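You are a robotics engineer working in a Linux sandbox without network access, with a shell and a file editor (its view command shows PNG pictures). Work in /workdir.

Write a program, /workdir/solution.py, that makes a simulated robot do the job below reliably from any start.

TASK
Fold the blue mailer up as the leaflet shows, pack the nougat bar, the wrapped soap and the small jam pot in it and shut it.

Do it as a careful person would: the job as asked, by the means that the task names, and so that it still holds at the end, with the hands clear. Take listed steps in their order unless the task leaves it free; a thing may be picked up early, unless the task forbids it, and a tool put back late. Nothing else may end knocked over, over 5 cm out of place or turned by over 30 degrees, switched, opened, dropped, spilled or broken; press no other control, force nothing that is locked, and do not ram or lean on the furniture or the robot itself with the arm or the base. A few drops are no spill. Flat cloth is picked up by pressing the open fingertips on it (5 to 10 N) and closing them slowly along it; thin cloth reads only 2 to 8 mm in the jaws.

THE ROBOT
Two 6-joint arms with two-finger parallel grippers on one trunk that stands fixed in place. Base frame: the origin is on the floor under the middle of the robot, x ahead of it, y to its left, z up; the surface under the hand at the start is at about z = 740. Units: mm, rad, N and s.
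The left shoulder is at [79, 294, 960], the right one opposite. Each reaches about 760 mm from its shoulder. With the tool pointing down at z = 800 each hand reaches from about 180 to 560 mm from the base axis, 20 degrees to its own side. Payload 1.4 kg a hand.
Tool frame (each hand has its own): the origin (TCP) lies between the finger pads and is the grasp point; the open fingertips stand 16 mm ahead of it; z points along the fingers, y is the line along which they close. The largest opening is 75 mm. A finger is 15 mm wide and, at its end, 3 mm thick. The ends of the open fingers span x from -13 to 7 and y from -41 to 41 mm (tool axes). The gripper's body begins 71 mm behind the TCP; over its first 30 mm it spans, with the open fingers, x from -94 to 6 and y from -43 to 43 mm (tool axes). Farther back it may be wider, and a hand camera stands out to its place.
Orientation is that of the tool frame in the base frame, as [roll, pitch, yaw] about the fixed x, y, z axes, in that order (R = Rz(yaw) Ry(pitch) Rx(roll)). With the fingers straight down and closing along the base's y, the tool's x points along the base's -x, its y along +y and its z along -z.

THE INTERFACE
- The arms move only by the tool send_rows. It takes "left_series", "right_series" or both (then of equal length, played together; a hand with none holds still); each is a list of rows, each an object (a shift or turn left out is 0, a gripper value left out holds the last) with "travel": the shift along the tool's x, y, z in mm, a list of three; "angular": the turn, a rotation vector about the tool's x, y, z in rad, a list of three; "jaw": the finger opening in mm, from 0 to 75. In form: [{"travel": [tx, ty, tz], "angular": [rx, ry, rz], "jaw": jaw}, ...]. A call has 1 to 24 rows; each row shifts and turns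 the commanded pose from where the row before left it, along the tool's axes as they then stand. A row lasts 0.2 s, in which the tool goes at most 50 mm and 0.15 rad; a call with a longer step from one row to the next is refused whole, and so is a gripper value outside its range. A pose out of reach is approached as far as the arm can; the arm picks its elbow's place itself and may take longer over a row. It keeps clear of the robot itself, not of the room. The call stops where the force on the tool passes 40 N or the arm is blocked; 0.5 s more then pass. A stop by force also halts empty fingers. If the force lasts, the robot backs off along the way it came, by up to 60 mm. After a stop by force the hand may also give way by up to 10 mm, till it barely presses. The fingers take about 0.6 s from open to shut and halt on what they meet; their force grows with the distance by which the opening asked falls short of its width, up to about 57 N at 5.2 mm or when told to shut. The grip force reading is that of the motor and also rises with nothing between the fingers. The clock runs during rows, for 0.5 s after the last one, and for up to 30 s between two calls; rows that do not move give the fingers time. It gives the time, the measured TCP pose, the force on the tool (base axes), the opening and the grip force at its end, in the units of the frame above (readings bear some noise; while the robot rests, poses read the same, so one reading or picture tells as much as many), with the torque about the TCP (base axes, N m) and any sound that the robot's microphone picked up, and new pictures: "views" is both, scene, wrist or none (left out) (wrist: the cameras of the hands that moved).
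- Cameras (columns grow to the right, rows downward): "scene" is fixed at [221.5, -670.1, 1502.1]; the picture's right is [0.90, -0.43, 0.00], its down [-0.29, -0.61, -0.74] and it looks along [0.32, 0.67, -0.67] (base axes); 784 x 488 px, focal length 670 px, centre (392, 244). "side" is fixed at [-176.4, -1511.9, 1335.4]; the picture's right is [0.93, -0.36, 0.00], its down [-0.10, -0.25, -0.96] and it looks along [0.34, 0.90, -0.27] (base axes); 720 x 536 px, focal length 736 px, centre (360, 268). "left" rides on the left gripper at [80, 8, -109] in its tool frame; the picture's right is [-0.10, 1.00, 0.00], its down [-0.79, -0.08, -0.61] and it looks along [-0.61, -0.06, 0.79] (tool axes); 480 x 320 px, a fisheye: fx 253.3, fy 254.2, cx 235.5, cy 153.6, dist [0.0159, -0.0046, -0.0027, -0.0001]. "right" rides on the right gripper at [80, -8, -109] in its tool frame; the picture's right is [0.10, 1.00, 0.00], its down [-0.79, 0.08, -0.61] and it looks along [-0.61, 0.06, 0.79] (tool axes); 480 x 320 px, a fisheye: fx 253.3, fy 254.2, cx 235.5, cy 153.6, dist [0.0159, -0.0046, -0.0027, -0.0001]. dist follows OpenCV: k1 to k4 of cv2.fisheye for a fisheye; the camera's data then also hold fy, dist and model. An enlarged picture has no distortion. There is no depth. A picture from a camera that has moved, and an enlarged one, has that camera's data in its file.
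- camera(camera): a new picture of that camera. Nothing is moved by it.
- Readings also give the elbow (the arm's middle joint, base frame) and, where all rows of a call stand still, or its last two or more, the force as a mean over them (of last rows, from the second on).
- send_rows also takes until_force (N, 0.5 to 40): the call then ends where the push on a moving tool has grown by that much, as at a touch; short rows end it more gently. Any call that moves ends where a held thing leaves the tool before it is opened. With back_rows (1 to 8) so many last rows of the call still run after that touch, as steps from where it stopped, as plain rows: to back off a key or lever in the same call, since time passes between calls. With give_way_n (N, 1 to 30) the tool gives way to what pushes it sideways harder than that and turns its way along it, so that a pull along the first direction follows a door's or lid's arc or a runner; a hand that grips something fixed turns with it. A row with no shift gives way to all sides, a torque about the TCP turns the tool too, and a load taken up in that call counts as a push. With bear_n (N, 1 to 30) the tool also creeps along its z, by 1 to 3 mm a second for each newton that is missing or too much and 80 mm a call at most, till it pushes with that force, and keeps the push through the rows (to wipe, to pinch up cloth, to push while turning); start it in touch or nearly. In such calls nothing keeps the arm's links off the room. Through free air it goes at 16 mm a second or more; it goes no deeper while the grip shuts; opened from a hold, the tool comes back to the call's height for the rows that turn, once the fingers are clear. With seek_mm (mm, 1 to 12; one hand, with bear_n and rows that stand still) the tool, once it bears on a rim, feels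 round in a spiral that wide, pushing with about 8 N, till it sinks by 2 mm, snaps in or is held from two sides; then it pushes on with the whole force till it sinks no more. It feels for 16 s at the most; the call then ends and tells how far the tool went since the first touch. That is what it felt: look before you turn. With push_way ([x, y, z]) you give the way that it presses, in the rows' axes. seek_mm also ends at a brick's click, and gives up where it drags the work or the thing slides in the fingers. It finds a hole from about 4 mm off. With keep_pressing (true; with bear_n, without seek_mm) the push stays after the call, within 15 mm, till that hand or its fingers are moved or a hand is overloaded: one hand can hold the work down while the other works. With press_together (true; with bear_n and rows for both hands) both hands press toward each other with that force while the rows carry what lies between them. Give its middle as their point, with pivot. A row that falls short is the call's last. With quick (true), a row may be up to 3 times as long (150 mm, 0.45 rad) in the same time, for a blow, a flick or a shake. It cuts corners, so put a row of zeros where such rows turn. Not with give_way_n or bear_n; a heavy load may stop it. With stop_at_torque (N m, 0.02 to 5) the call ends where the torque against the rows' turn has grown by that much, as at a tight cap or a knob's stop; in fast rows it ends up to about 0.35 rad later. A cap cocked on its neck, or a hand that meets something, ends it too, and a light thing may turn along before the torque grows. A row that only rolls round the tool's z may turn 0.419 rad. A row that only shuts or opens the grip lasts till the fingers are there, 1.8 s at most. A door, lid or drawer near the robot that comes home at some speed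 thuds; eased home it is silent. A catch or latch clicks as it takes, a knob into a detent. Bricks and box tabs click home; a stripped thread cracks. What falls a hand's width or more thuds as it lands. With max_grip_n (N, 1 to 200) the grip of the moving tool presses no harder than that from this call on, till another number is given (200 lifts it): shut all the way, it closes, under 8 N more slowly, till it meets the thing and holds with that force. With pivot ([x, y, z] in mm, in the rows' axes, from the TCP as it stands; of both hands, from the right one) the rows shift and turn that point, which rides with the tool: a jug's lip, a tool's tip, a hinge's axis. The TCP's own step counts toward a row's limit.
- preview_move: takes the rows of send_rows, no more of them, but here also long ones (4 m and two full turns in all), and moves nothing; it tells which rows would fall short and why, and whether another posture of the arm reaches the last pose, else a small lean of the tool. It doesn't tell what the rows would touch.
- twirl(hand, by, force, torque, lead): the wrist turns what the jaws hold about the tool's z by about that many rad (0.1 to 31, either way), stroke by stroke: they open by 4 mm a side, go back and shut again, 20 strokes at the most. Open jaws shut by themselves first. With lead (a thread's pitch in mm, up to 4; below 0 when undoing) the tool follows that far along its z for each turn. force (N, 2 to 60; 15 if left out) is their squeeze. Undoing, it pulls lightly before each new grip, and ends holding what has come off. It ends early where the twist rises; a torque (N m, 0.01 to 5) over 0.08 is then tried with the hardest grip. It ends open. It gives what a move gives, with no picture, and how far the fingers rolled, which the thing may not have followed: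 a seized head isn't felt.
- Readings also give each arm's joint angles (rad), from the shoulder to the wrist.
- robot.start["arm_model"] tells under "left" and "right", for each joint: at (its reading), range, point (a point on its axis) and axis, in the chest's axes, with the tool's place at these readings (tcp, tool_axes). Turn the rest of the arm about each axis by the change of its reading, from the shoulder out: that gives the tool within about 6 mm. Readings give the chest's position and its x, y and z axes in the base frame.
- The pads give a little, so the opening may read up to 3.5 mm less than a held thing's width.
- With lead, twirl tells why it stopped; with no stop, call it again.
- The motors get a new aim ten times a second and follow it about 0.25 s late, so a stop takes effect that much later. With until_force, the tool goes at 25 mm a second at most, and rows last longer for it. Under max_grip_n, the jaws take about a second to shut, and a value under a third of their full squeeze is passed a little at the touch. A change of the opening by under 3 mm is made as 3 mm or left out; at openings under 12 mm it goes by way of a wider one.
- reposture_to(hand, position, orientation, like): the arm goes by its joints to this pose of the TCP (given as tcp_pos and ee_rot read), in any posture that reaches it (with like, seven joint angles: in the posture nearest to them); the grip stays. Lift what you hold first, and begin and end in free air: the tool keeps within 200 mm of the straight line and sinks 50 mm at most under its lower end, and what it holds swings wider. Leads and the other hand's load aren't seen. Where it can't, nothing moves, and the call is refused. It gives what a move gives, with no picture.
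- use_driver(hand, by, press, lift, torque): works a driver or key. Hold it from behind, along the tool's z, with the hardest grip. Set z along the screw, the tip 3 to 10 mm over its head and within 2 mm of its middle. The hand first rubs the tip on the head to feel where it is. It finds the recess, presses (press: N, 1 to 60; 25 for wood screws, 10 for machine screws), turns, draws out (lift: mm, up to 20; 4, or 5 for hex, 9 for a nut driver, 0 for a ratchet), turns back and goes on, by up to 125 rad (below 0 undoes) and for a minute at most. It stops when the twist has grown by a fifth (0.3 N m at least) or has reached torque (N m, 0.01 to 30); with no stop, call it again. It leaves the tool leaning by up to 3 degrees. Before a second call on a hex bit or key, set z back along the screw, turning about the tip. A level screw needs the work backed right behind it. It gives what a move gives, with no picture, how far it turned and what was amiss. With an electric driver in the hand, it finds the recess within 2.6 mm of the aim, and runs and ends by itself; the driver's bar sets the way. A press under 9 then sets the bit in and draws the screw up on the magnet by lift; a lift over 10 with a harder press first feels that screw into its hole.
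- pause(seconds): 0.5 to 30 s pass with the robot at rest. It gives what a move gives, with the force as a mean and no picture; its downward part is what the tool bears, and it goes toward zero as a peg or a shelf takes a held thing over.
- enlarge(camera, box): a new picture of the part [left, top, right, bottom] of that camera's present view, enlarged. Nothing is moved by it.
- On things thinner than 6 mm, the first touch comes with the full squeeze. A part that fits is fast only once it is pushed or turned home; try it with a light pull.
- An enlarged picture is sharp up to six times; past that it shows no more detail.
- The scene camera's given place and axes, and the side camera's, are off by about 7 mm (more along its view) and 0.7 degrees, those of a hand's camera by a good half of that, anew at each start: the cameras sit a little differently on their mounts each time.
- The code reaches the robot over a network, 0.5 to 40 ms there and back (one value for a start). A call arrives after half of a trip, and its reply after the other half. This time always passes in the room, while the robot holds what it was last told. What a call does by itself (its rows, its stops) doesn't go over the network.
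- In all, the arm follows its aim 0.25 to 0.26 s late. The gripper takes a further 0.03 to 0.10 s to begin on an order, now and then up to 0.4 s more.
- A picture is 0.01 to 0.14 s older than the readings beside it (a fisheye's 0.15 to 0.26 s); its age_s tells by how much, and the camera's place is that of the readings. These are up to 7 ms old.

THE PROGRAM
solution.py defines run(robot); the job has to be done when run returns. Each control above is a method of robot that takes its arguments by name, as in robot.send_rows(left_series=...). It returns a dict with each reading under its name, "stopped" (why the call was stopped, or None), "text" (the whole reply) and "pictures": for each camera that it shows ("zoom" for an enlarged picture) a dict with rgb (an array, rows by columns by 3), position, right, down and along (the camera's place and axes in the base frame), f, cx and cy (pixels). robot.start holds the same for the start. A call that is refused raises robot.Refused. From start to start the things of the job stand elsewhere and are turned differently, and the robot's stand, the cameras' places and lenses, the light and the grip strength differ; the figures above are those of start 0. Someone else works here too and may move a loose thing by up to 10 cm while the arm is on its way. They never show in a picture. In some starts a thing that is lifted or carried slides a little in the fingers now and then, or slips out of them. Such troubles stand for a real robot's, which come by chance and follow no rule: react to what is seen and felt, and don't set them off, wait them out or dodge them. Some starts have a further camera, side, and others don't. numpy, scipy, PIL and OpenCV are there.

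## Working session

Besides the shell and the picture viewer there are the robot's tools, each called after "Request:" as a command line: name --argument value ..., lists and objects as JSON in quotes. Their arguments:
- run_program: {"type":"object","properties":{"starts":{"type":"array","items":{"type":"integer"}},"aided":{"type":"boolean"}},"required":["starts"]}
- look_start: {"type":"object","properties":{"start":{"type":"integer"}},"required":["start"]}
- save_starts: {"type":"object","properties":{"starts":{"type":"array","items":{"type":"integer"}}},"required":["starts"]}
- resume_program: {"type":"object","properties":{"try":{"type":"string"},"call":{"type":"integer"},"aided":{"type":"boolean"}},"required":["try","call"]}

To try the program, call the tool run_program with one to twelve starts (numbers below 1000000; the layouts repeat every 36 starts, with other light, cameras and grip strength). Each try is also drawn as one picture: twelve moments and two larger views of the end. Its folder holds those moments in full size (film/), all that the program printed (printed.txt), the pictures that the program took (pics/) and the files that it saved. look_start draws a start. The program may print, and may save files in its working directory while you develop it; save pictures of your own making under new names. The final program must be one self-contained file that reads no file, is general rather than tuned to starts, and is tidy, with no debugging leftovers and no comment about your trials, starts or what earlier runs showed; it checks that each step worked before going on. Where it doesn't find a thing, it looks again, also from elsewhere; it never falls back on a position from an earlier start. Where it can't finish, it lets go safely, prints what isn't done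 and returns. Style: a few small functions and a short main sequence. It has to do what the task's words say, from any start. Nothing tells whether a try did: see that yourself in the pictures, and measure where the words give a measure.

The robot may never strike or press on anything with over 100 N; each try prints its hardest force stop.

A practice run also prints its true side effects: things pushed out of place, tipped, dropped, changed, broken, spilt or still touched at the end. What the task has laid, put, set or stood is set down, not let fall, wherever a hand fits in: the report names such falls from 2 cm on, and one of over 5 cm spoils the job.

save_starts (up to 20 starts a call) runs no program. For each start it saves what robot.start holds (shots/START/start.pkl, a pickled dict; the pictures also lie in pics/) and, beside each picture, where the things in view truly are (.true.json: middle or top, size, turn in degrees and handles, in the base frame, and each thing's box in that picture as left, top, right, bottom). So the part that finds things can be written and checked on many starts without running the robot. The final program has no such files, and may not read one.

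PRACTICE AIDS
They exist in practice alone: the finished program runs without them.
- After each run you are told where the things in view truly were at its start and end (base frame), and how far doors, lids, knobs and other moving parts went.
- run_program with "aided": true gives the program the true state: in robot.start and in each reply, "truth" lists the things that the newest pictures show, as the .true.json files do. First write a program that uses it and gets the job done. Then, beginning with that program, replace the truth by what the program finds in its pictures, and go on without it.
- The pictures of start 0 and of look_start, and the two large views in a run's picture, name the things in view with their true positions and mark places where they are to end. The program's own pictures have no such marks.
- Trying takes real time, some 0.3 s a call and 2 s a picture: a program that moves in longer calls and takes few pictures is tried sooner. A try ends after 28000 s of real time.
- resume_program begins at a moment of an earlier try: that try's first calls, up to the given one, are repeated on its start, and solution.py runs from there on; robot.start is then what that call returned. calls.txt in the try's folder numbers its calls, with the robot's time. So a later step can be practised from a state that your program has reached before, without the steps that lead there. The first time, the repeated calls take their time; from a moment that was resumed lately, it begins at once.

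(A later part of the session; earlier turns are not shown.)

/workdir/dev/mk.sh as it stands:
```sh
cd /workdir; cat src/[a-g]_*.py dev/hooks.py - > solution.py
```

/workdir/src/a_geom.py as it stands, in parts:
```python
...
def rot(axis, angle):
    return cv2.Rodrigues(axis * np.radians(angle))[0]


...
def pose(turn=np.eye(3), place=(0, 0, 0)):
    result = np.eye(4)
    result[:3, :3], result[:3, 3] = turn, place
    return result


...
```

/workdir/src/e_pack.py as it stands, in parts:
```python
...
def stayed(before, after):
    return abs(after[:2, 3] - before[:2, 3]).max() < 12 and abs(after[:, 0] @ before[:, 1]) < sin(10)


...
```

```bash
cd /workdir; ls -d runs/077*; for d in runs/077*; do cut -c1-200 $d/log.txt | head -30; done; grep -E "pot" runs/075_start52/log.txt | sed -n '1,14p' | cut -c1-170;  grep -E "pot" runs/075_start65/log.txt | sed -n '1,14p' | cut -c1-170
```

```text
runs/077_start65
bar[700,3,8]y-179t0 soap[434,-150,13]y-40t0 pot[517,113,15]y152t0
253 l 386 run to -103,301,12 e 0,-1,-2 F 1,1,-0 w 66.7 g0 | rwt=81 lwt=79 liw=100 riw=98 [402,-181,0] y-41 t0
bar[700,3,8]y-179t0 soap[434,-150,13]y-40t0 pot[463,58,22]y152t89 [524. 113. 755.]
255 l 392 run to -103,301,13 e -2,-1,-4 F 3,1,-0 w 0.0 g38 | rwt=81 lwt=79 liw=100 riw=98 [402,-181,0] y-41 t0
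bar[700,3,8]y-179t0 soap[434,-150,13]y-40t0 pot[463,58,22]y152t89
  GOOD nougat bar 0.68 (array([446., 196.]), 6) | bar[448,190,8]y6t0 soap[566,181,10]y-170t0 pot[300,142,15]y-18t0
  GOOD soap 0.45 (array([564., 183.]), 170) | bar[448,190,8]y6t0 soap[566,181,10]y-170t0 pot[300,142,15]y-18t0
  GOOD jam pot 0.72 (array([297., 145.]), -12) | bar[448,190,8]y6t0 soap[566,181,10]y-170t0 pot[300,142,15]y-18t0
  GOOD nougat bar 0.87 (array([445., 197.]), 7) | bar[448,190,8]y6t0 soap[566,181,10]y-170t0 pot[300,142,15]y-18t0
  GOOD soap 0.74 (array([564., 189.]), 12) | bar[448,190,8]y6t0 soap[566,181,10]y-170t0 pot[300,142,15]y-18t0
  GOOD jam pot 0.70 (array([297., 146.]), -12) | bar[448,190,8]y6t0 soap[566,181,10]y-170t0 pot[300,142,15]y-18t0
  GOOD jam pot 0.52 (array([278.,  72.]), -12) | bar[448,190,8]y6t0 soap[566,181,10]y-170t0 pot[281,72,15]y-19t0
  GOOD jam pot 0.68 (array([278.,  74.]), -12) | bar[448,190,8]y6t0 soap[566,181,10]y-170t0 pot[281,72,15]y-19t0
  GOOD nougat bar 0.83 (array([446., 197.]), 6) | bar[448,190,8]y6t0 soap[566,181,10]y-170t0 pot[362,-224,18]y18t0
  GOOD soap 0.48 (array([563., 188.]), 10) | bar[393,-194,11]y-39t0 soap[566,181,10]y-170t0 pot[359,-229,18]y20t0
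END bar[401,-90,11]y0t0 soap[401,-46,13]y-179t0 pot[397,-137,18]y60t0
  GOOD nougat bar 0.46 (array([190., 143.]), 58) | bar[700,3,8]y-179t0 soap[390,33,10]y-30t0 pot[517,113,15]y152t0
  GOOD soap 0.34 (array([405.,  46.]), 143) | bar[700,3,8]y-179t0 soap[390,33,10]y-30t0 pot[517,113,15]y152t0
  GOOD jam pot 0.61 (array([526., 109.]), -12) | bar[700,3,8]y-179t0 soap[390,33,10]y-30t0 pot[517,113,15]y152t0
  GOOD nougat bar 0.35 (array([296., 164.]), 55) | bar[700,3,8]y-179t0 soap[390,33,10]y-30t0 pot[517,113,15]y152t0
  GOOD soap 0.72 (array([398.,  35.]), 147) | bar[700,3,8]y-179t0 soap[390,33,10]y-30t0 pot[517,113,15]y152t0
  GOOD jam pot 0.54 (array([523., 110.]), -12) | bar[700,3,8]y-179t0 soap[390,33,10]y-30t0 pot[517,113,15]y152t0
  GOOD nougat bar 0.79 (array([707.,   0.]), 0) | bar[700,3,8]y-179t0 soap[390,33,10]y-30t0 pot[517,113,15]y152t0
  GOOD soap 0.27 (array([659., 200.]), 0) | bar[700,3,8]y-179t0 soap[390,33,10]y-30t0 pot[517,113,15]y152t0
  GOOD jam pot 0.62 (array([525., 112.]), -12) | bar[700,3,8]y-179t0 soap[390,33,10]y-30t0 pot[517,113,15]y152t0
  GOOD soap 0.82 (array([397.,  34.]), 148) | bar[700,3,8]y-179t0 soap[390,33,10]y-30t0 pot[517,113,15]y152t0
  GOOD jam pot 0.65 (array([524., 113.]), -12) | bar[700,3,8]y-179t0 soap[434,-150,13]y-40t0 pot[517,113,15]y152t0
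  GOOD jam pot 0.13 (array([440., 185.]), -12) | bar[700,3,8]y-179t0 soap[434,-150,13]y-40t0 pot[460,55,22]y147t89
  GOOD jam pot 0.22 (array([472.,  69.]), -12) | bar[700,3,8]y-179t0 soap[434,-150,13]y-40t0 pot[460,55,22]y147t89
  GOOD jam pot 0.13 (array([554., 181.]), -12) | bar[700,3,8]y-179t0 soap[434,-150,13]y-40t0 pot[460,55,22]y147t89
```

```bash
cd /workdir; sh dev/mk.sh <<'E'
run=whole
E
cat > tmp/q1.py <<'E'
import glob,pickle
exec(''.join(open(f).read() for f in sorted(glob.glob('src/[a-g]_*.py'))))
print(stayed(pose(rot(Z,0)),pose(rot(Z,0))))
E
python3 tmp/q1.py; python3 tmp/d4.py 0 4 35
```

```text
TrueTraceback (most recent call last):
  File "/workdir/tmp/d4.py", line 15, in <module>
    try: pack_goods(b)
         ~~~~~~~~~~^^^
  File "<string>", line 187, in pack_goods
  File "<string>", line 125, in see_again
  File "<string>", line 47, in refine_good
  File "<string>", line 19, in match_good
TypeError: cannot unpack non-iterable NoneType object
```

Request:
run_program --starts '[148,149,150,151,152,153,154,155,156,157,158,179]' --aided true

```text
start 148: the program ran to its end; ended at 549 s after 354 calls; force stops 0; side effects: none; picture: runs/081_start148/film.png
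truly, at the start (base frame, mm): blue mailer middle [441.0, -288.0, 741.0], turned -115.0 degrees; nougat bar middle [515.0, 36.0, 748.0], turned 166.0 degrees; blue mailer inside top [445.0, -290.0, 743.0], turned -115.0 degrees; wrapped soap middle [416.0, -19.0, 750.0], turned 17.0 degrees; small jam pot middle [340.0, 20.0, 755.0], turned 104.0 degrees; blue mailer right front ear middle [315.0, -356.0, 741.0], turned to -0.0 degrees (shut 90.0, open 0.0); blue mailer front wall middle [362.0, -251.0, 741.0], turned to 0.0 degrees (shut 90.0, open 0.0); blue mailer right outer wall middle [389.0, -400.0, 741.0], turned to -0.0 degrees (shut 90.0, open 0.0); blue mailer right wall top middle [374.0, -431.0, 741.0], turned to 0.0 degrees (shut 90.0, open 0.0); blue mailer right inner wall middle [360.0, -461.0, 741.0], turned to 0.0 degrees (shut 90.0, open 0.0); blue mailer left front ear middle [412.0, -148.0, 741.0], turned to -0.0 degrees (shut 90.0, open 0.0); blue mailer right back ear middle [470.0, -428.0, 741.0], turned to 0.0 degrees (shut 90.0, open 0.0); blue mailer back wall middle [520.0, -325.0, 741.0], turned to -0.0 degrees (shut 90.0, open 0.0); blue mailer left outer wall middle [493.0, -175.0, 741.0], turned to -0.0 degrees (shut 90.0, open 0.0); blue mailer left wall top middle [507.0, -145.0, 741.0], turned to 0.0 degrees (shut 90.0, open 0.0); blue mailer left back ear middle [567.0, -220.0, 741.0], turned to 0.0 degrees (shut 90.0, open 0.0)
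truly, at the end (base frame, mm): blue mailer middle [396.0, -87.0, 741.0], turned -91.0 degrees; blue mailer right wall top middle [395.0, -177.0, 803.0], turned to 81.0 degrees (shut 90.0, open 0.0); blue mailer right outer wall middle [395.0, -180.0, 772.0], turned to 89.6 degrees (shut 90.0, open 0.0); blue mailer right inner wall middle [395.0, -173.0, 774.0], turned to 98.2 degrees (shut 90.0, open 0.0); blue mailer right lid wing middle [395.0, -168.0, 779.0], turned to 92.6 degrees (shut 90.0, open 0.0); blue mailer lid middle [396.0, -87.0, 802.0], turned to 89.5 degrees (shut 90.0, open 0.0); blue mailer tuck flap middle [342.0, -86.0, 774.0], turned to 90.1 degrees (shut 90.0, open 0.0); blue mailer front wall middle [339.0, -86.0, 772.0], turned to 89.1 degrees (shut 90.0, open 0.0); blue mailer back wall middle [452.0, -87.0, 772.0], turned to 91.3 degrees (shut 90.0, open 0.0); blue mailer left wall top middle [397.0, 4.0, 803.0], turned to 80.6 degrees (shut 90.0, open 0.0); blue mailer left lid wing middle [397.0, -10.0, 780.0], turned to 103.3 degrees (shut 90.0, open 0.0); blue mailer left outer wall middle [397.0, 7.0, 772.0], turned to 89.6 degrees (shut 90.0, open 0.0)
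truly, parts that move: blue mailer right front ear turns from 90 (shut) to 0 (open) degrees: -0 at the start, -2.6 to 172 on the way, 89.5 at the end; blue mailer front wall turns from 90 (shut) to 0 (open) degrees: 0 at the start, 0 to 138 on the way, 89.1 at the end; blue mailer right outer wall turns from 90 (shut) to 0 (open) degrees: -0 at the start, -0.9 to 90.4 on the way, 89.6 at the end; blue mailer right wall top turns from 90 (shut) to 0 (open) degrees: 0 at the start, 0 to 99.4 on the way, 81 at the end; blue mailer right inner wall turns from 90 (shut) to 0 (open) degrees: 0 at the start, 0 to 108 on the way, 98.2 at the end; blue mailer left front ear turns from 90 (shut) to 0 (open) degrees: -0 at the start, -2.6 to 165.4 on the way, 89.5 at the end; blue mailer right back ear turns from 90 (shut) to 0 (open) degrees: 0 at the start, -1.3 to 172 on the way, 89.5 at the end; blue mailer back wall turns from 90 (shut) to 0 (open) degrees: -0 at the start, -1.4 to 91.3 on the way, 91.3 at the end
The mailer is folded, packed and shut.

start 149: the program ran to its end; ended at 247 s after 234 calls; force stops 0; side effects: none; picture: runs/081_start149/film.png
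truly, at the start (base frame, mm): blue mailer middle [448.0, -145.0, 741.0], turned -76.0 degrees; nougat bar middle [642.0, 175.0, 748.0], turned -28.0 degrees; blue mailer inside top [452.0, -144.0, 743.0], turned -76.0 degrees; wrapped soap middle [467.0, 172.0, 750.0], turned 91.0 degrees; small jam pot middle [606.0, 101.0, 755.0], turned 90.0 degrees; blue mailer left front ear middle [338.0, -54.0, 741.0], turned to -0.0 degrees (shut 90.0, open 0.0); blue mailer front wall middle [364.0, -166.0, 741.0], turned to 0.0 degrees (shut 90.0, open 0.0); blue mailer left outer wall middle [419.0, -25.0, 741.0], turned to -0.0 degrees (shut 90.0, open 0.0); blue mailer left wall top middle [411.0, 8.0, 741.0], turned to 0.0 degrees (shut 90.0, open 0.0); blue mailer left inner wall middle [403.0, 41.0, 741.0], turned to 0.0 degrees (shut 90.0, open 0.0); blue mailer right front ear middle [393.0, -277.0, 741.0], turned to -0.0 degrees (shut 90.0, open 0.0); blue mailer left back ear middle [504.0, -13.0, 741.0], turned to 0.0 degrees (shut 90.0, open 0.0); blue mailer back wall middle [533.0, -124.0, 741.0], turned to -0.0 degrees (shut 90.0, open 0.0); blue mailer right outer wall middle [478.0, -265.0, 741.0], turned to -0.0 degrees (shut 90.0, open 0.0); blue mailer right wall top middle [486.0, -298.0, 741.0], turned to 0.0 degrees (shut 90.0, open 0.0); blue mailer right back ear middle [559.0, -236.0, 741.0], turned to 0.0 degrees (shut 90.0, open 0.0)
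truly, at the end (base frame, mm): blue mailer middle [448.0, -145.0, 741.0], turned -76.0 degrees; nougat bar middle [642.0, 175.0, 748.0], turned -28.0 degrees; blue mailer inside top [452.0, -144.0, 743.0], turned -76.0 degrees; wrapped soap middle [467.0, 172.0, 750.0], turned 91.0 degrees; small jam pot middle [606.0, 101.0, 755.0], turned 90.0 degrees; blue mailer right front ear middle [393.0, -277.0, 741.0], turned to -0.0 degrees (shut 90.0, open 0.0); blue mailer right inner wall middle [494.0, -331.0, 741.0], turned to 0.0 degrees (shut 90.0, open 0.0); blue mailer right wall top middle [486.0, -298.0, 741.0], turned to 0.0 degrees (shut 90.0, open 0.0); blue mailer right outer wall middle [478.0, -265.0, 741.0], turned to -0.0 degrees (shut 90.0, open 0.0); blue mailer front wall middle [364.0, -166.0, 741.0], turned to 0.0 degrees (shut 90.0, open 0.0); blue mailer right back ear middle [559.0, -236.0, 741.0], turned to 0.0 degrees (shut 90.0, open 0.0); blue mailer left front ear middle [338.0, -54.0, 741.0], turned to -0.0 degrees (shut 90.0, open 0.0); blue mailer back wall middle [533.0, -124.0, 741.0], turned to -0.0 degrees (shut 90.0, open 0.0); blue mailer left inner wall middle [403.0, 41.0, 741.0], turned to 0.0 degrees (shut 90.0, open 0.0)
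truly, parts that move: blue mailer left front ear turns from 90 (shut) to 0 (open) degrees: -0 at the start, -0 to -0 on the way, -0 at the end; blue mailer front wall turns from 90 (shut) to 0 (open) degrees: 0 at the start, 0 to 0 on the way, 0 at the end; blue mailer left outer wall turns from 90 (shut) to 0 (open) degrees: -0 at the start, -0 to -0 on the way, -0 at the end; blue mailer left wall top turns from 90 (shut) to 0 (open) degrees: 0 at the start, 0 to 0 on the way, 0 at the end; blue mailer left inner wall turns from 90 (shut) to 0 (open) degrees: 0 at the start, 0 to 0 on the way, 0 at the end; blue mailer right front ear turns from 90 (shut) to 0 (open) degrees: -0 at the start, -0 to -0 on the way, -0 at the end; blue mailer left back ear turns from 90 (shut) to 0 (open) degrees: 0 at the start, 0 to 0 on the way, 0 at the end; blue mailer back wall turns from 90 (shut) to 0 (open) degrees: -0 at the start, -0 to -0 on the way, -0 at the end
Stopped: the flat mailer was not found. Not done: finding the mailer, folding it, packing the goods, shutting the lid

start 150: the program ran to its end; ended at 528 s after 347 calls; force stops 0; side effects: none; picture: runs/081_start150/film.png
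truly, at the start (base frame, mm): blue mailer middle [442.0, -148.0, 741.0], turned -97.0 degrees; nougat bar middle [647.0, 109.0, 748.0], turned 25.0 degrees; blue mailer inside top [446.0, -148.0, 743.0], turned -97.0 degrees; wrapped soap middle [545.0, 145.0, 750.0], turned 156.0 degrees; small jam pot middle [462.0, 127.0, 755.0], turned -52.0 degrees; blue mailer front wall middle [356.0, -137.0, 741.0], turned to -0.0 degrees (shut 90.0, open 0.0); blue mailer right front ear middle [343.0, -251.0, 741.0], turned to -0.0 degrees (shut 90.0, open 0.0); blue mailer right outer wall middle [426.0, -271.0, 741.0], turned to -0.0 degrees (shut 90.0, open 0.0); blue mailer right wall top middle [422.0, -304.0, 741.0], turned to 0.0 degrees (shut 90.0, open 0.0); blue mailer left front ear middle [372.0, -23.0, 741.0], turned to -0.0 degrees (shut 90.0, open 0.0); blue mailer right inner wall middle [418.0, -337.0, 741.0], turned to 0.0 degrees (shut 90.0, open 0.0); blue mailer back wall middle [529.0, -159.0, 741.0], turned to -0.0 degrees (shut 90.0, open 0.0); blue mailer left outer wall middle [458.0, -25.0, 741.0], turned to -0.0 degrees (shut 90.0, open 0.0); blue mailer right back ear middle [513.0, -272.0, 741.0], turned to 0.0 degrees (shut 90.0, open 0.0); blue mailer left wall top middle [462.0, 9.0, 741.0], turned to -0.0 degrees (shut 90.0, open 0.0); blue mailer left back ear middle [542.0, -44.0, 741.0], turned to 0.0 degrees (shut 90.0, open 0.0)
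truly, at the end (base frame, mm): blue mailer middle [385.0, -87.0, 741.0], turned -90.0 degrees; blue mailer right wall top middle [386.0, -177.0, 803.0], turned to 80.9 degrees (shut 90.0, open 0.0); blue mailer right outer wall middle [386.0, -180.0, 772.0], turned to 89.6 degrees (shut 90.0, open 0.0); blue mailer right inner wall middle [386.0, -173.0, 774.0], turned to 98.3 degrees (shut 90.0, open 0.0); blue mailer right lid wing middle [386.0, -168.0, 778.0], turned to 92.1 degrees (shut 90.0, open 0.0); blue mailer lid middle [386.0, -87.0, 800.0], turned to 91.0 degrees (shut 90.0, open 0.0); blue mailer front wall middle [329.0, -87.0, 772.0], turned to 89.1 degrees (shut 90.0, open 0.0); blue mailer tuck flap middle [332.0, -87.0, 771.0], turned to 88.6 degrees (shut 90.0, open 0.0); blue mailer back wall middle [441.0, -87.0, 772.0], turned to 91.3 degrees (shut 90.0, open 0.0); blue mailer left wall top middle [385.0, 4.0, 803.0], turned to 82.0 degrees (shut 90.0, open 0.0); blue mailer left lid wing middle [386.0, -10.0, 778.0], turned to 103.3 degrees (shut 90.0, open 0.0); blue mailer left outer wall middle [385.0, 7.0, 772.0], turned to 89.6 degrees (shut 90.0, open 0.0)
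truly, parts that move: blue mailer front wall turns from 90 (shut) to 0 (open) degrees: -0 at the start, -0 to 138.1 on the way, 89.1 at the end; blue mailer right front ear turns from 90 (shut) to 0 (open) degrees: -0 at the start, -2.6 to 172 on the way, 89.5 at the end; blue mailer right outer wall turns from 90 (shut) to 0 (open) degrees: -0 at the start, -1.2 to 90.4 on the way, 89.6 at the end; blue mailer right wall top turns from 90 (shut) to 0 (open) degrees: 0 at the start, 0 to 99.2 on the way, 80.9 at the end; blue mailer left front ear turns from 90 (shut) to 0 (open) degrees: -0 at the start, -2.6 to 166.4 on the way, 89.5 at the end; blue mailer right inner wall turns from 90 (shut) to 0 (open) degrees: 0 at the start, 0 to 108.8 on the way, 98.3 at the end; blue mailer back wall turns from 90 (shut) to 0 (open) degrees: -0 at the start, -0.1 to 92.4 on the way, 91.3 at the end; blue mailer left outer wall turns from 90 (shut) to 0 (open) degrees: -0 at the start, -4 to 90.5 on the way, 89.6 at the end
The mailer is folded, packed and shut.

start 151: the program ran to its end; ended at 516 s after 333 calls; force stops 0; side effects: none; picture: runs/081_start151/film.png
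truly, at the start (base frame, mm): blue mailer middle [463.0, -234.0, 741.0], turned -98.0 degrees; nougat bar middle [375.0, 46.0, 748.0], turned 15.0 degrees; blue mailer inside top [467.0, -235.0, 743.0], turned -98.0 degrees; wrapped soap middle [508.0, 44.0, 750.0], turned -66.0 degrees; small jam pot middle [357.0, 123.0, 755.0], turned -169.0 degrees; blue mailer front wall middle [377.0, -222.0, 741.0], turned to 0.0 degrees (shut 90.0, open 0.0); blue mailer right front ear middle [362.0, -336.0, 741.0], turned to -0.0 degrees (shut 90.0, open 0.0); blue mailer left front ear middle [394.0, -108.0, 741.0], turned to -0.0 degrees (shut 90.0, open 0.0); blue mailer right outer wall middle [445.0, -357.0, 741.0], turned to -0.0 degrees (shut 90.0, open 0.0); blue mailer right wall top middle [440.0, -391.0, 741.0], turned to 0.0 degrees (shut 90.0, open 0.0); blue mailer left outer wall middle [481.0, -112.0, 741.0], turned to -0.0 degrees (shut 90.0, open 0.0); blue mailer right inner wall middle [435.0, -423.0, 741.0], turned to 0.0 degrees (shut 90.0, open 0.0); blue mailer left wall top middle [485.0, -78.0, 741.0], turned to 0.0 degrees (shut 90.0, open 0.0); blue mailer back wall middle [549.0, -247.0, 741.0], turned to -0.0 degrees (shut 90.0, open 0.0); blue mailer right back ear middle [531.0, -360.0, 741.0], turned to 0.0 degrees (shut 90.0, open 0.0); blue mailer left inner wall middle [490.0, -45.0, 741.0], turned to 0.0 degrees (shut 90.0, open 0.0)
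truly, at the end (base frame, mm): blue mailer middle [400.0, -76.0, 741.0], turned -87.0 degrees; blue mailer right wall top middle [404.0, -166.0, 803.0], turned to 81.5 degrees (shut 90.0, open 0.0); blue mailer right outer wall middle [404.0, -170.0, 772.0], turned to 89.6 degrees (shut 90.0, open 0.0); blue mailer right inner wall middle [404.0, -163.0, 774.0], turned to 97.8 degrees (shut 90.0, open 0.0); blue mailer right lid wing middle [403.0, -157.0, 780.0], turned to 92.4 degrees (shut 90.0, open 0.0); blue mailer tuck flap middle [346.0, -79.0, 775.0], turned to 90.5 degrees (shut 90.0, open 0.0); blue mailer front wall middle [343.0, -79.0, 772.0], turned to 89.1 degrees (shut 90.0, open 0.0); blue mailer lid middle [400.0, -76.0, 802.0], turned to 89.1 degrees (shut 90.0, open 0.0); blue mailer back wall middle [455.0, -74.0, 772.0], turned to 91.3 degrees (shut 90.0, open 0.0); blue mailer left wall top middle [396.0, 14.0, 803.0], turned to 80.0 degrees (shut 90.0, open 0.0); blue mailer left lid wing middle [396.0, 0.0, 780.0], turned to 103.3 degrees (shut 90.0, open 0.0)
truly, parts that move: blue mailer front wall turns from 90 (shut) to 0 (open) degrees: 0 at the start, 0 to 138.3 on the way, 89.1 at the end; blue mailer right front ear turns from 90 (shut) to 0 (open) degrees: -0 at the start, -2.8 to 172 on the way, 89.5 at the end; blue mailer left front ear turns from 90 (shut) to 0 (open) degrees: -0 at the start, -2.8 to 166.3 on the way, 89.5 at the end; blue mailer right outer wall turns from 90 (shut) to 0 (open) degrees: -0 at the start, -1.3 to 90.4 on the way, 89.6 at the end; blue mailer right wall top turns from 90 (shut) to 0 (open) degrees: 0 at the start, 0 to 99.1 on the way, 81.5 at the end; blue mailer left outer wall turns from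 90 (shut) to 0 (open) degrees: -0 at the start, -3.8 to 90.5 on the way, 89.6 at the end; blue mailer right inner wall turns from 90 (shut) to 0 (open) degrees: 0 at the start, 0 to 107.5 on the way, 97.8 at the end; blue mailer left wall top turns from 90 (shut) to 0 (open) degrees: 0 at the start, -0.4 to 80.2 on the way, 80 at the end
The mailer is folded, packed and shut.

start 152: the program ran to its end; ended at 510 s after 322 calls; force stops 0; side effects: none; picture: runs/081_start152/film.png
truly, at the start (base frame, mm): blue mailer middle [456.0, -181.0, 741.0], turned -95.0 degrees; nougat bar middle [486.0, 140.0, 748.0], turned 116.0 degrees; blue mailer inside top [460.0, -181.0, 743.0], turned -95.0 degrees; wrapped soap middle [684.0, 50.0, 750.0], turned 136.0 degrees; small jam pot middle [680.0, 146.0, 755.0], turned -144.0 degrees; blue mailer front wall middle [369.0, -173.0, 741.0], turned to 0.0 degrees (shut 90.0, open 0.0); blue mailer right front ear middle [359.0, -287.0, 741.0], turned to -0.0 degrees (shut 90.0, open 0.0); blue mailer left front ear middle [381.0, -58.0, 741.0], turned to -0.0 degrees (shut 90.0, open 0.0); blue mailer right outer wall middle [444.0, -304.0, 741.0], turned to -0.0 degrees (shut 90.0, open 0.0); blue mailer left outer wall middle [468.0, -58.0, 741.0], turned to -0.0 degrees (shut 90.0, open 0.0); blue mailer right wall top middle [441.0, -338.0, 741.0], turned to 0.0 degrees (shut 90.0, open 0.0); blue mailer back wall middle [542.0, -189.0, 741.0], turned to -0.0 degrees (shut 90.0, open 0.0); blue mailer left wall top middle [471.0, -24.0, 741.0], turned to 0.0 degrees (shut 90.0, open 0.0); blue mailer right inner wall middle [437.0, -371.0, 741.0], turned to 0.0 degrees (shut 90.0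, open 0.0); blue mailer right back ear middle [530.0, -304.0, 741.0], turned to 0.0 degrees (shut 90.0, open 0.0); blue mailer left inner wall middle [474.0, 9.0, 741.0], turned to 0.0 degrees (shut 90.0, open 0.0)
truly, at the end (base frame, mm): blue mailer middle [401.0, -84.0, 741.0], turned -89.0 degrees; blue mailer right wall top middle [402.0, -174.0, 803.0], turned to 82.0 degrees (shut 90.0, open 0.0); blue mailer right outer wall middle [402.0, -177.0, 772.0], turned to 89.6 degrees (shut 90.0, open 0.0); blue mailer right inner wall middle [402.0, -170.0, 773.0], turned to 97.3 degrees (shut 90.0, open 0.0); blue mailer right lid wing middle [402.0, -165.0, 779.0], turned to 92.5 degrees (shut 90.0, open 0.0); blue mailer lid middle [401.0, -84.0, 802.0], turned to 89.4 degrees (shut 90.0, open 0.0); blue mailer tuck flap middle [347.0, -84.0, 774.0], turned to 90.2 degrees (shut 90.0, open 0.0); blue mailer front wall middle [344.0, -84.0, 772.0], turned to 89.1 degrees (shut 90.0, open 0.0); blue mailer back wall middle [457.0, -83.0, 772.0], turned to 91.3 degrees (shut 90.0, open 0.0); blue mailer left wall top middle [400.0, 7.0, 803.0], turned to 80.3 degrees (shut 90.0, open 0.0); blue mailer left lid wing middle [400.0, -7.0, 780.0], turned to 103.3 degrees (shut 90.0, open 0.0); blue mailer left outer wall middle [400.0, 10.0, 772.0], turned to 89.6 degrees (shut 90.0, open 0.0)
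truly, parts that move: blue mailer front wall turns from 90 (shut) to 0 (open) degrees: 0 at the start, 0 to 138.2 on the way, 89.1 at the end; blue mailer right front ear turns from 90 (shut) to 0 (open) degrees: -0 at the start, -3.2 to 172 on the way, 89.5 at the end; blue mailer left front ear turns from 90 (shut) to 0 (open) degrees: -0 at the start, -3.2 to 164.9 on the way, 89.5 at the end; blue mailer right outer wall turns from 90 (shut) to 0 (open) degrees: -0 at the start, -1.3 to 90.4 on the way, 89.6 at the end; blue mailer left outer wall turns from 90 (shut) to 0 (open) degrees: -0 at the start, -5 to 90.5 on the way, 89.6 at the end; blue mailer right wall top turns from 90 (shut) to 0 (open) degrees: 0 at the start, 0 to 98.9 on the way, 82 at the end; blue mailer back wall turns from 90 (shut) to 0 (open) degrees: -0 at the start, -0.3 to 92.4 on the way, 91.3 at the end; blue mailer left wall top turns from 90 (shut) to 0 (open) degrees: 0 at the start, -1.3 to 80.5 on the way, 80.3 at the end
The mailer is folded, packed and shut.

start 153: the program ran to its end; ended at 434 s after 288 calls; force stops 1, the hardest at 65 N; side effects: none; picture: runs/081_start153/film.png
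truly, at the start (base frame, mm): blue mailer middle [318.0, -105.0, 741.0], turned -128.0 degrees; nougat bar middle [407.0, 189.0, 748.0], turned -56.0 degrees; blue mailer inside top [321.0, -107.0, 743.0], turned -128.0 degrees; wrapped soap middle [219.0, 210.0, 750.0], turned 26.0 degrees; small jam pot middle [326.0, 184.0, 755.0], turned -81.0 degrees; blue mailer front wall middle [249.0, -52.0, 741.0], turned to 0.0 degrees (shut 90.0, open 0.0); blue mailer left front ear middle [320.0, 39.0, 741.0], turned to -0.0 degrees (shut 90.0, open 0.0); blue mailer left outer wall middle [393.0, -6.0, 741.0], turned to -0.0 degrees (shut 90.0, open 0.0); blue mailer right front ear middle [180.0, -144.0, 741.0], turned to -0.0 degrees (shut 90.0, open 0.0); blue mailer right outer wall middle [242.0, -203.0, 741.0], turned to -0.0 degrees (shut 90.0, open 0.0); blue mailer back wall middle [387.0, -158.0, 741.0], turned to -0.0 degrees (shut 90.0, open 0.0); blue mailer left wall top middle [414.0, 21.0, 741.0], turned to 0.0 degrees (shut 90.0, open 0.0); blue mailer left inner wall middle [434.0, 47.0, 741.0], turned to 0.0 degrees (shut 90.0, open 0.0); blue mailer left back ear middle [455.0, -66.0, 741.0], turned to 0.0 degrees (shut 90.0, open 0.0); blue mailer right wall top middle [221.0, -230.0, 741.0], turned to 0.0 degrees (shut 90.0, open 0.0); blue mailer right back ear middle [315.0, -248.0, 741.0], turned to 0.0 degrees (shut 90.0, open 0.0)
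truly, at the end (base frame, mm): blue mailer middle [396.0, -182.0, 741.0], turned -128.0 degrees; nougat bar middle [398.0, -184.0, 751.0], turned -38.0 degrees; blue mailer inside top [399.0, -184.0, 743.0], turned -128.0 degrees; wrapped soap middle [232.0, 217.0, 750.0], turned 24.0 degrees; small jam pot middle [361.0, -215.0, 758.0], turned -95.0 degrees; blue mailer right lid wing middle [378.0, -300.0, 858.0], turned to -0.5 degrees (shut 90.0, open 0.0); blue mailer right wall top middle [340.0, -253.0, 803.0], turned to 83.7 degrees (shut 90.0, open 0.0); blue mailer tuck flap middle [443.0, -218.0, 939.0], turned to 0.5 degrees (shut 90.0, open 0.0); blue mailer right outer wall middle [338.0, -255.0, 772.0], turned to 89.6 degrees (shut 90.0, open 0.0); blue mailer right inner wall middle [343.0, -250.0, 773.0], turned to 95.6 degrees (shut 90.0, open 0.0); blue mailer lid middle [442.0, -217.0, 857.0], turned to -0.1 degrees (shut 90.0, open 0.0); blue mailer back wall middle [441.0, -216.0, 772.0], turned to 89.2 degrees (shut 90.0, open 0.0); blue mailer front wall middle [351.0, -147.0, 772.0], turned to 89.2 degrees (shut 90.0, open 0.0); blue mailer left lid wing middle [506.0, -135.0, 858.0], turned to 0.0 degrees (shut 90.0, open 0.0); blue mailer left wall top middle [451.0, -110.0, 803.0], turned to 80.4 degrees (shut 90.0, open 0.0); blue mailer left inner wall middle [449.0, -113.0, 774.0], turned to 98.9 degrees (shut 90.0, open 0.0)
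truly, parts that move: blue mailer front wall turns from 90 (shut) to 0 (open) degrees: 0 at the start, 0 to 138.1 on the way, 89.2 at the end; blue mailer left front ear turns from 90 (shut) to 0 (open) degrees: -0 at the start, -2.9 to 165.9 on the way, 89.5 at the end; blue mailer left outer wall turns from 90 (shut) to 0 (open) degrees: -0 at the start, -3.5 to 90.5 on the way, 89.6 at the end; blue mailer right front ear turns from 90 (shut) to 0 (open) degrees: -0 at the start, -2.9 to 172 on the way, 89.5 at the end; blue mailer right outer wall turns from 90 (shut) to 0 (open) degrees: -0 at the start, -1.2 to 90.4 on the way, 89.6 at the end; blue mailer back wall turns from 90 (shut) to 0 (open) degrees: -0 at the start, -0.7 to 92.4 on the way, 89.2 at the end; blue mailer left wall top turns from 90 (shut) to 0 (open) degrees: 0 at the start, -0.3 to 80.4 on the way, 80.4 at the end; blue mailer left inner wall turns from 90 (shut) to 0 (open) degrees: 0 at the start, 0 to 124.5 on the way, 98.9 at the end
Stopped: the left hand met something. Not done: packing the goods, shutting the lid

start 154: the program ran to its end; ended at 553 s after 358 calls; force stops 0; side effects: none; picture: runs/081_start154/film.png
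truly, at the start (base frame, mm): blue mailer middle [474.0, -308.0, 741.0], turned -117.0 degrees; nougat bar middle [711.0, -30.0, 748.0], turned 100.0 degrees; blue mailer inside top [478.0, -310.0, 743.0], turned -117.0 degrees; wrapped soap middle [497.0, 14.0, 750.0], turned 66.0 degrees; small jam pot middle [417.0, -14.0, 755.0], turned -51.0 degrees; blue mailer front wall middle [397.0, -269.0, 741.0], turned to 0.0 degrees (shut 90.0, open 0.0); blue mailer left front ear middle [449.0, -167.0, 741.0], turned to -0.0 degrees (shut 90.0, open 0.0); blue mailer right front ear middle [346.0, -373.0, 741.0], turned to -0.0 degrees (shut 90.0, open 0.0); blue mailer left outer wall middle [530.0, -198.0, 741.0], turned to -0.0 degrees (shut 90.0, open 0.0); blue mailer right outer wall middle [418.0, -419.0, 741.0], turned to -0.0 degrees (shut 90.0, open 0.0); blue mailer left wall top middle [545.0, -168.0, 741.0], turned to 0.0 degrees (shut 90.0, open 0.0); blue mailer right wall top middle [403.0, -449.0, 741.0], turned to 0.0 degrees (shut 90.0, open 0.0); blue mailer left inner wall middle [560.0, -138.0, 741.0], turned to 0.0 degrees (shut 90.0, open 0.0); blue mailer right inner wall middle [388.0, -479.0, 741.0], turned to 0.0 degrees (shut 90.0, open 0.0); blue mailer back wall middle [552.0, -348.0, 741.0], turned to -0.0 degrees (shut 90.0, open 0.0); blue mailer left back ear middle [602.0, -244.0, 741.0], turned to 0.0 degrees (shut 90.0, open 0.0)
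truly, at the end (base frame, mm): blue mailer middle [400.0, -82.0, 741.0], turned -90.0 degrees; blue mailer right wall top middle [400.0, -172.0, 803.0], turned to 80.9 degrees (shut 90.0, open 0.0); blue mailer right outer wall middle [400.0, -175.0, 772.0], turned to 89.6 degrees (shut 90.0, open 0.0); blue mailer right lid wing middle [399.0, -163.0, 780.0], turned to 92.1 degrees (shut 90.0, open 0.0); blue mailer right inner wall middle [400.0, -168.0, 774.0], turned to 98.3 degrees (shut 90.0, open 0.0); blue mailer tuck flap middle [346.0, -82.0, 775.0], turned to 90.5 degrees (shut 90.0, open 0.0); blue mailer front wall middle [343.0, -82.0, 772.0], turned to 89.1 degrees (shut 90.0, open 0.0); blue mailer lid middle [400.0, -82.0, 802.0], turned to 89.1 degrees (shut 90.0, open 0.0); blue mailer back wall middle [455.0, -82.0, 772.0], turned to 91.3 degrees (shut 90.0, open 0.0); blue mailer left wall top middle [399.0, 8.0, 803.0], turned to 79.6 degrees (shut 90.0, open 0.0); blue mailer left lid wing middle [399.0, -5.0, 780.0], turned to 103.3 degrees (shut 90.0, open 0.0)
truly, parts that move: blue mailer front wall turns from 90 (shut) to 0 (open) degrees: 0 at the start, 0 to 137.7 on the way, 89.1 at the end; blue mailer left front ear turns from 90 (shut) to 0 (open) degrees: -0 at the start, -2.1 to 166.1 on the way, 89.5 at the end; blue mailer right front ear turns from 90 (shut) to 0 (open) degrees: -0 at the start, -2.2 to 172 on the way, 89.5 at the end; blue mailer left outer wall turns from 90 (shut) to 0 (open) degrees: -0 at the start, -5.3 to 90.5 on the way, 89.6 at the end; blue mailer right outer wall turns from 90 (shut) to 0 (open) degrees: -0 at the start, -1.2 to 90.4 on the way, 89.6 at the end; blue mailer left wall top turns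 from 90 (shut) to 0 (open) degrees: 0 at the start, -1.6 to 79.8 on the way, 79.6 at the end; blue mailer right wall top turns from 90 (shut) to 0 (open) degrees: 0 at the start, 0 to 97.7 on the way, 80.9 at the end; blue mailer left inner wall turns from 90 (shut) to 0 (open) degrees: 0 at the start, -1.1 to 125.2 on the way, 99.6 at the end
The mailer is folded, packed and shut.

start 155: the program ran to its end; ended at 539 s after 345 calls; force stops 0; side effects: none; picture: runs/081_start155/film.png
truly, at the start (base frame, mm): blue mailer middle [442.0, -174.0, 741.0], turned -101.0 degrees; nougat bar middle [494.0, 120.0, 748.0], turned 67.0 degrees; blue mailer inside top [446.0, -175.0, 743.0], turned -101.0 degrees; wrapped soap middle [675.0, 66.0, 750.0], turned 96.0 degrees; small jam pot middle [560.0, 26.0, 755.0], turned -177.0 degrees; blue mailer right front ear middle [336.0, -272.0, 741.0], turned to -0.0 degrees (shut 90.0, open 0.0); blue mailer front wall middle [357.0, -158.0, 741.0], turned to 0.0 degrees (shut 90.0, open 0.0); blue mailer right outer wall middle [419.0, -296.0, 741.0], turned to -0.0 degrees (shut 90.0, open 0.0); blue mailer right wall top middle [413.0, -330.0, 741.0], turned to 0.0 degrees (shut 90.0, open 0.0); blue mailer left front ear middle [379.0, -46.0, 741.0], turned to -0.0 degrees (shut 90.0, open 0.0); blue mailer right inner wall middle [406.0, -362.0, 741.0], turned to 0.0 degrees (shut 90.0, open 0.0); blue mailer left inner wall middle [477.0, 13.0, 741.0], turned to 0.0 degrees (shut 90.0, open 0.0); blue mailer left wall top middle [471.0, -19.0, 741.0], turned to 0.0 degrees (shut 90.0, open 0.0); blue mailer right back ear middle [505.0, -303.0, 741.0], turned to 0.0 degrees (shut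 90.0, open 0.0); blue mailer left outer wall middle [465.0, -53.0, 741.0], turned to -0.0 degrees (shut 90.0, open 0.0); blue mailer back wall middle [528.0, -191.0, 741.0], turned to -0.0 degrees (shut 90.0, open 0.0)
truly, at the end (base frame, mm): blue mailer middle [411.0, -87.0, 741.0], turned -88.0 degrees; blue mailer right wall top middle [414.0, -177.0, 803.0], turned to 81.8 degrees (shut 90.0, open 0.0); blue mailer right outer wall middle [415.0, -181.0, 772.0], turned to 89.6 degrees (shut 90.0, open 0.0); blue mailer right lid wing middle [414.0, -168.0, 780.0], turned to 91.9 degrees (shut 90.0, open 0.0); blue mailer right inner wall middle [414.0, -174.0, 773.0], turned to 97.4 degrees (shut 90.0, open 0.0); blue mailer tuck flap middle [357.0, -89.0, 775.0], turned to 90.4 degrees (shut 90.0, open 0.0); blue mailer front wall middle [354.0, -90.0, 772.0], turned to 89.1 degrees (shut 90.0, open 0.0); blue mailer lid middle [411.0, -87.0, 802.0], turned to 89.2 degrees (shut 90.0, open 0.0); blue mailer back wall middle [467.0, -85.0, 772.0], turned to 91.3 degrees (shut 90.0, open 0.0); blue mailer left wall top middle [407.0, 3.0, 803.0], turned to 80.9 degrees (shut 90.0, open 0.0); blue mailer left lid wing middle [408.0, -10.0, 780.0], turned to 103.3 degrees (shut 90.0, open 0.0); blue mailer left outer wall middle [407.0, 6.0, 772.0], turned to 89.6 degrees (shut 90.0, open 0.0); blue mailer left inner wall middle [407.0, -1.0, 774.0], turned to 98.3 degrees (shut 90.0, open 0.0)
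truly, parts that move: blue mailer right front ear turns from 90 (shut) to 0 (open) degrees: -0 at the start, -3.9 to 170.9 on the way, 89.5 at the end; blue mailer front wall turns from 90 (shut) to 0 (open) degrees: 0 at the start, 0 to 139.2 on the way, 89.1 at the end; blue mailer right outer wall turns from 90 (shut) to 0 (open) degrees: -0 at the start, -1.4 to 90.4 on the way, 89.6 at the end; blue mailer right wall top turns from 90 (shut) to 0 (open) degrees: 0 at the start, 0 to 97.2 on the way, 81.8 at the end; blue mailer left front ear turns from 90 (shut) to 0 (open) degrees: -0 at the start, -3.8 to 166.2 on the way, 89.5 at the end; blue mailer right inner wall turns from 90 (shut) to 0 (open) degrees: 0 at the start, 0 to 110.4 on the way, 97.4 at the end; blue mailer left inner wall turns from 90 (shut) to 0 (open) degrees: 0 at the start, -1.2 to 124.8 on the way, 98.3 at the end; blue mailer left wall top turns from 90 (shut) to 0 (open) degrees: 0 at the start, -2 to 81.1 on the way, 80.9 at the end
The mailer is folded, packed and shut.

start 156: the program ran to its end; ended at 551 s after 362 calls; force stops 0; side effects: none; picture: runs/081_start156/film.png
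truly, at the start (base frame, mm): blue mailer middle [382.0, -133.0, 741.0], turned -85.0 degrees; nougat bar middle [709.0, 197.0, 748.0], turned -157.0 degrees; blue mailer inside top [386.0, -132.0, 743.0], turned -85.0 degrees; wrapped soap middle [549.0, 117.0, 750.0], turned 129.0 degrees; small jam pot middle [385.0, 209.0, 755.0], turned 110.0 degrees; blue mailer front wall middle [296.0, -141.0, 741.0], turned to -0.0 degrees (shut 90.0, open 0.0); blue mailer right outer wall middle [394.0, -256.0, 741.0], turned to -0.0 degrees (shut 90.0, open 0.0); blue mailer right front ear middle [308.0, -255.0, 741.0], turned to -0.0 degrees (shut 90.0, open 0.0); blue mailer left inner wall middle [365.0, 58.0, 741.0], turned to 0.0 degrees (shut 90.0, open 0.0); blue mailer back wall middle [469.0, -124.0, 741.0], turned to -0.0 degrees (shut 90.0, open 0.0); blue mailer right wall top middle [397.0, -290.0, 741.0], turned to 0.0 degrees (shut 90.0, open 0.0); blue mailer right back ear middle [478.0, -239.0, 741.0], turned to 0.0 degrees (shut 90.0, open 0.0); blue mailer left wall top middle [368.0, 25.0, 741.0], turned to 0.0 degrees (shut 90.0, open 0.0); blue mailer left front ear middle [286.0, -26.0, 741.0], turned to -0.0 degrees (shut 90.0, open 0.0); blue mailer left outer wall middle [371.0, -9.0, 741.0], turned to -0.0 degrees (shut 90.0, open 0.0); blue mailer right inner wall middle [400.0, -323.0, 741.0], turned to 0.0 degrees (shut 90.0, open 0.0)
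truly, at the end (base frame, mm): blue mailer right wall top middle [396.0, -174.0, 803.0], turned to 82.1 degrees (shut 90.0, open 0.0); blue mailer right outer wall middle [396.0, -177.0, 772.0], turned to 89.6 degrees (shut 90.0, open 0.0); blue mailer right inner wall middle [396.0, -170.0, 773.0], turned to 97.2 degrees (shut 90.0, open 0.0); blue mailer right lid wing middle [396.0, -165.0, 778.0], turned to 92.3 degrees (shut 90.0, open 0.0); blue mailer lid middle [394.0, -84.0, 801.0], turned to 90.8 degrees (shut 90.0, open 0.0); blue mailer front wall middle [336.0, -85.0, 772.0], turned to 89.1 degrees (shut 90.0, open 0.0); blue mailer tuck flap middle [339.0, -85.0, 771.0], turned to 88.8 degrees (shut 90.0, open 0.0); blue mailer back wall middle [449.0, -82.0, 772.0], turned to 91.3 degrees (shut 90.0, open 0.0); blue mailer left wall top middle [391.0, 6.0, 803.0], turned to 82.6 degrees (shut 90.0, open 0.0); blue mailer left lid wing middle [392.0, -7.0, 779.0], turned to 103.3 degrees (shut 90.0, open 0.0); blue mailer left outer wall middle [391.0, 10.0, 772.0], turned to 89.6 degrees (shut 90.0, open 0.0)
truly, parts that move: blue mailer front wall turns from 90 (shut) to 0 (open) degrees: -0 at the start, -0 to 138.1 on the way, 89.1 at the end; blue mailer right outer wall turns from 90 (shut) to 0 (open) degrees: -0 at the start, -1 to 90.4 on the way, 89.6 at the end; blue mailer right front ear turns from 90 (shut) to 0 (open) degrees: -0 at the start, -2.7 to 172 on the way, 89.5 at the end; blue mailer left inner wall turns from 90 (shut) to 0 (open) degrees: 0 at the start, -1 to 124.6 on the way, 96.6 at the end; blue mailer back wall turns from 90 (shut) to 0 (open) degrees: -0 at the start, -1.5 to 91.3 on the way, 91.3 at the end; blue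 mailer right wall top turns from 90 (shut) to 0 (open) degrees: 0 at the start, -0.1 to 99.1 on the way, 82.1 at the end; blue mailer right back ear turns from 90 (shut) to 0 (open) degrees: 0 at the start, -1.3 to 172 on the way, 89.5 at the end; blue mailer left wall top turns from 90 (shut) to 0 (open) degrees: 0 at the start, -1.7 to 82.8 on the way, 82.6 at the end
The mailer is folded, packed and shut.

start 157: the program ran to its end; ended at 517 s after 338 calls; force stops 1, the hardest at 40 N; side effects: none; picture: runs/081_start157/film.png
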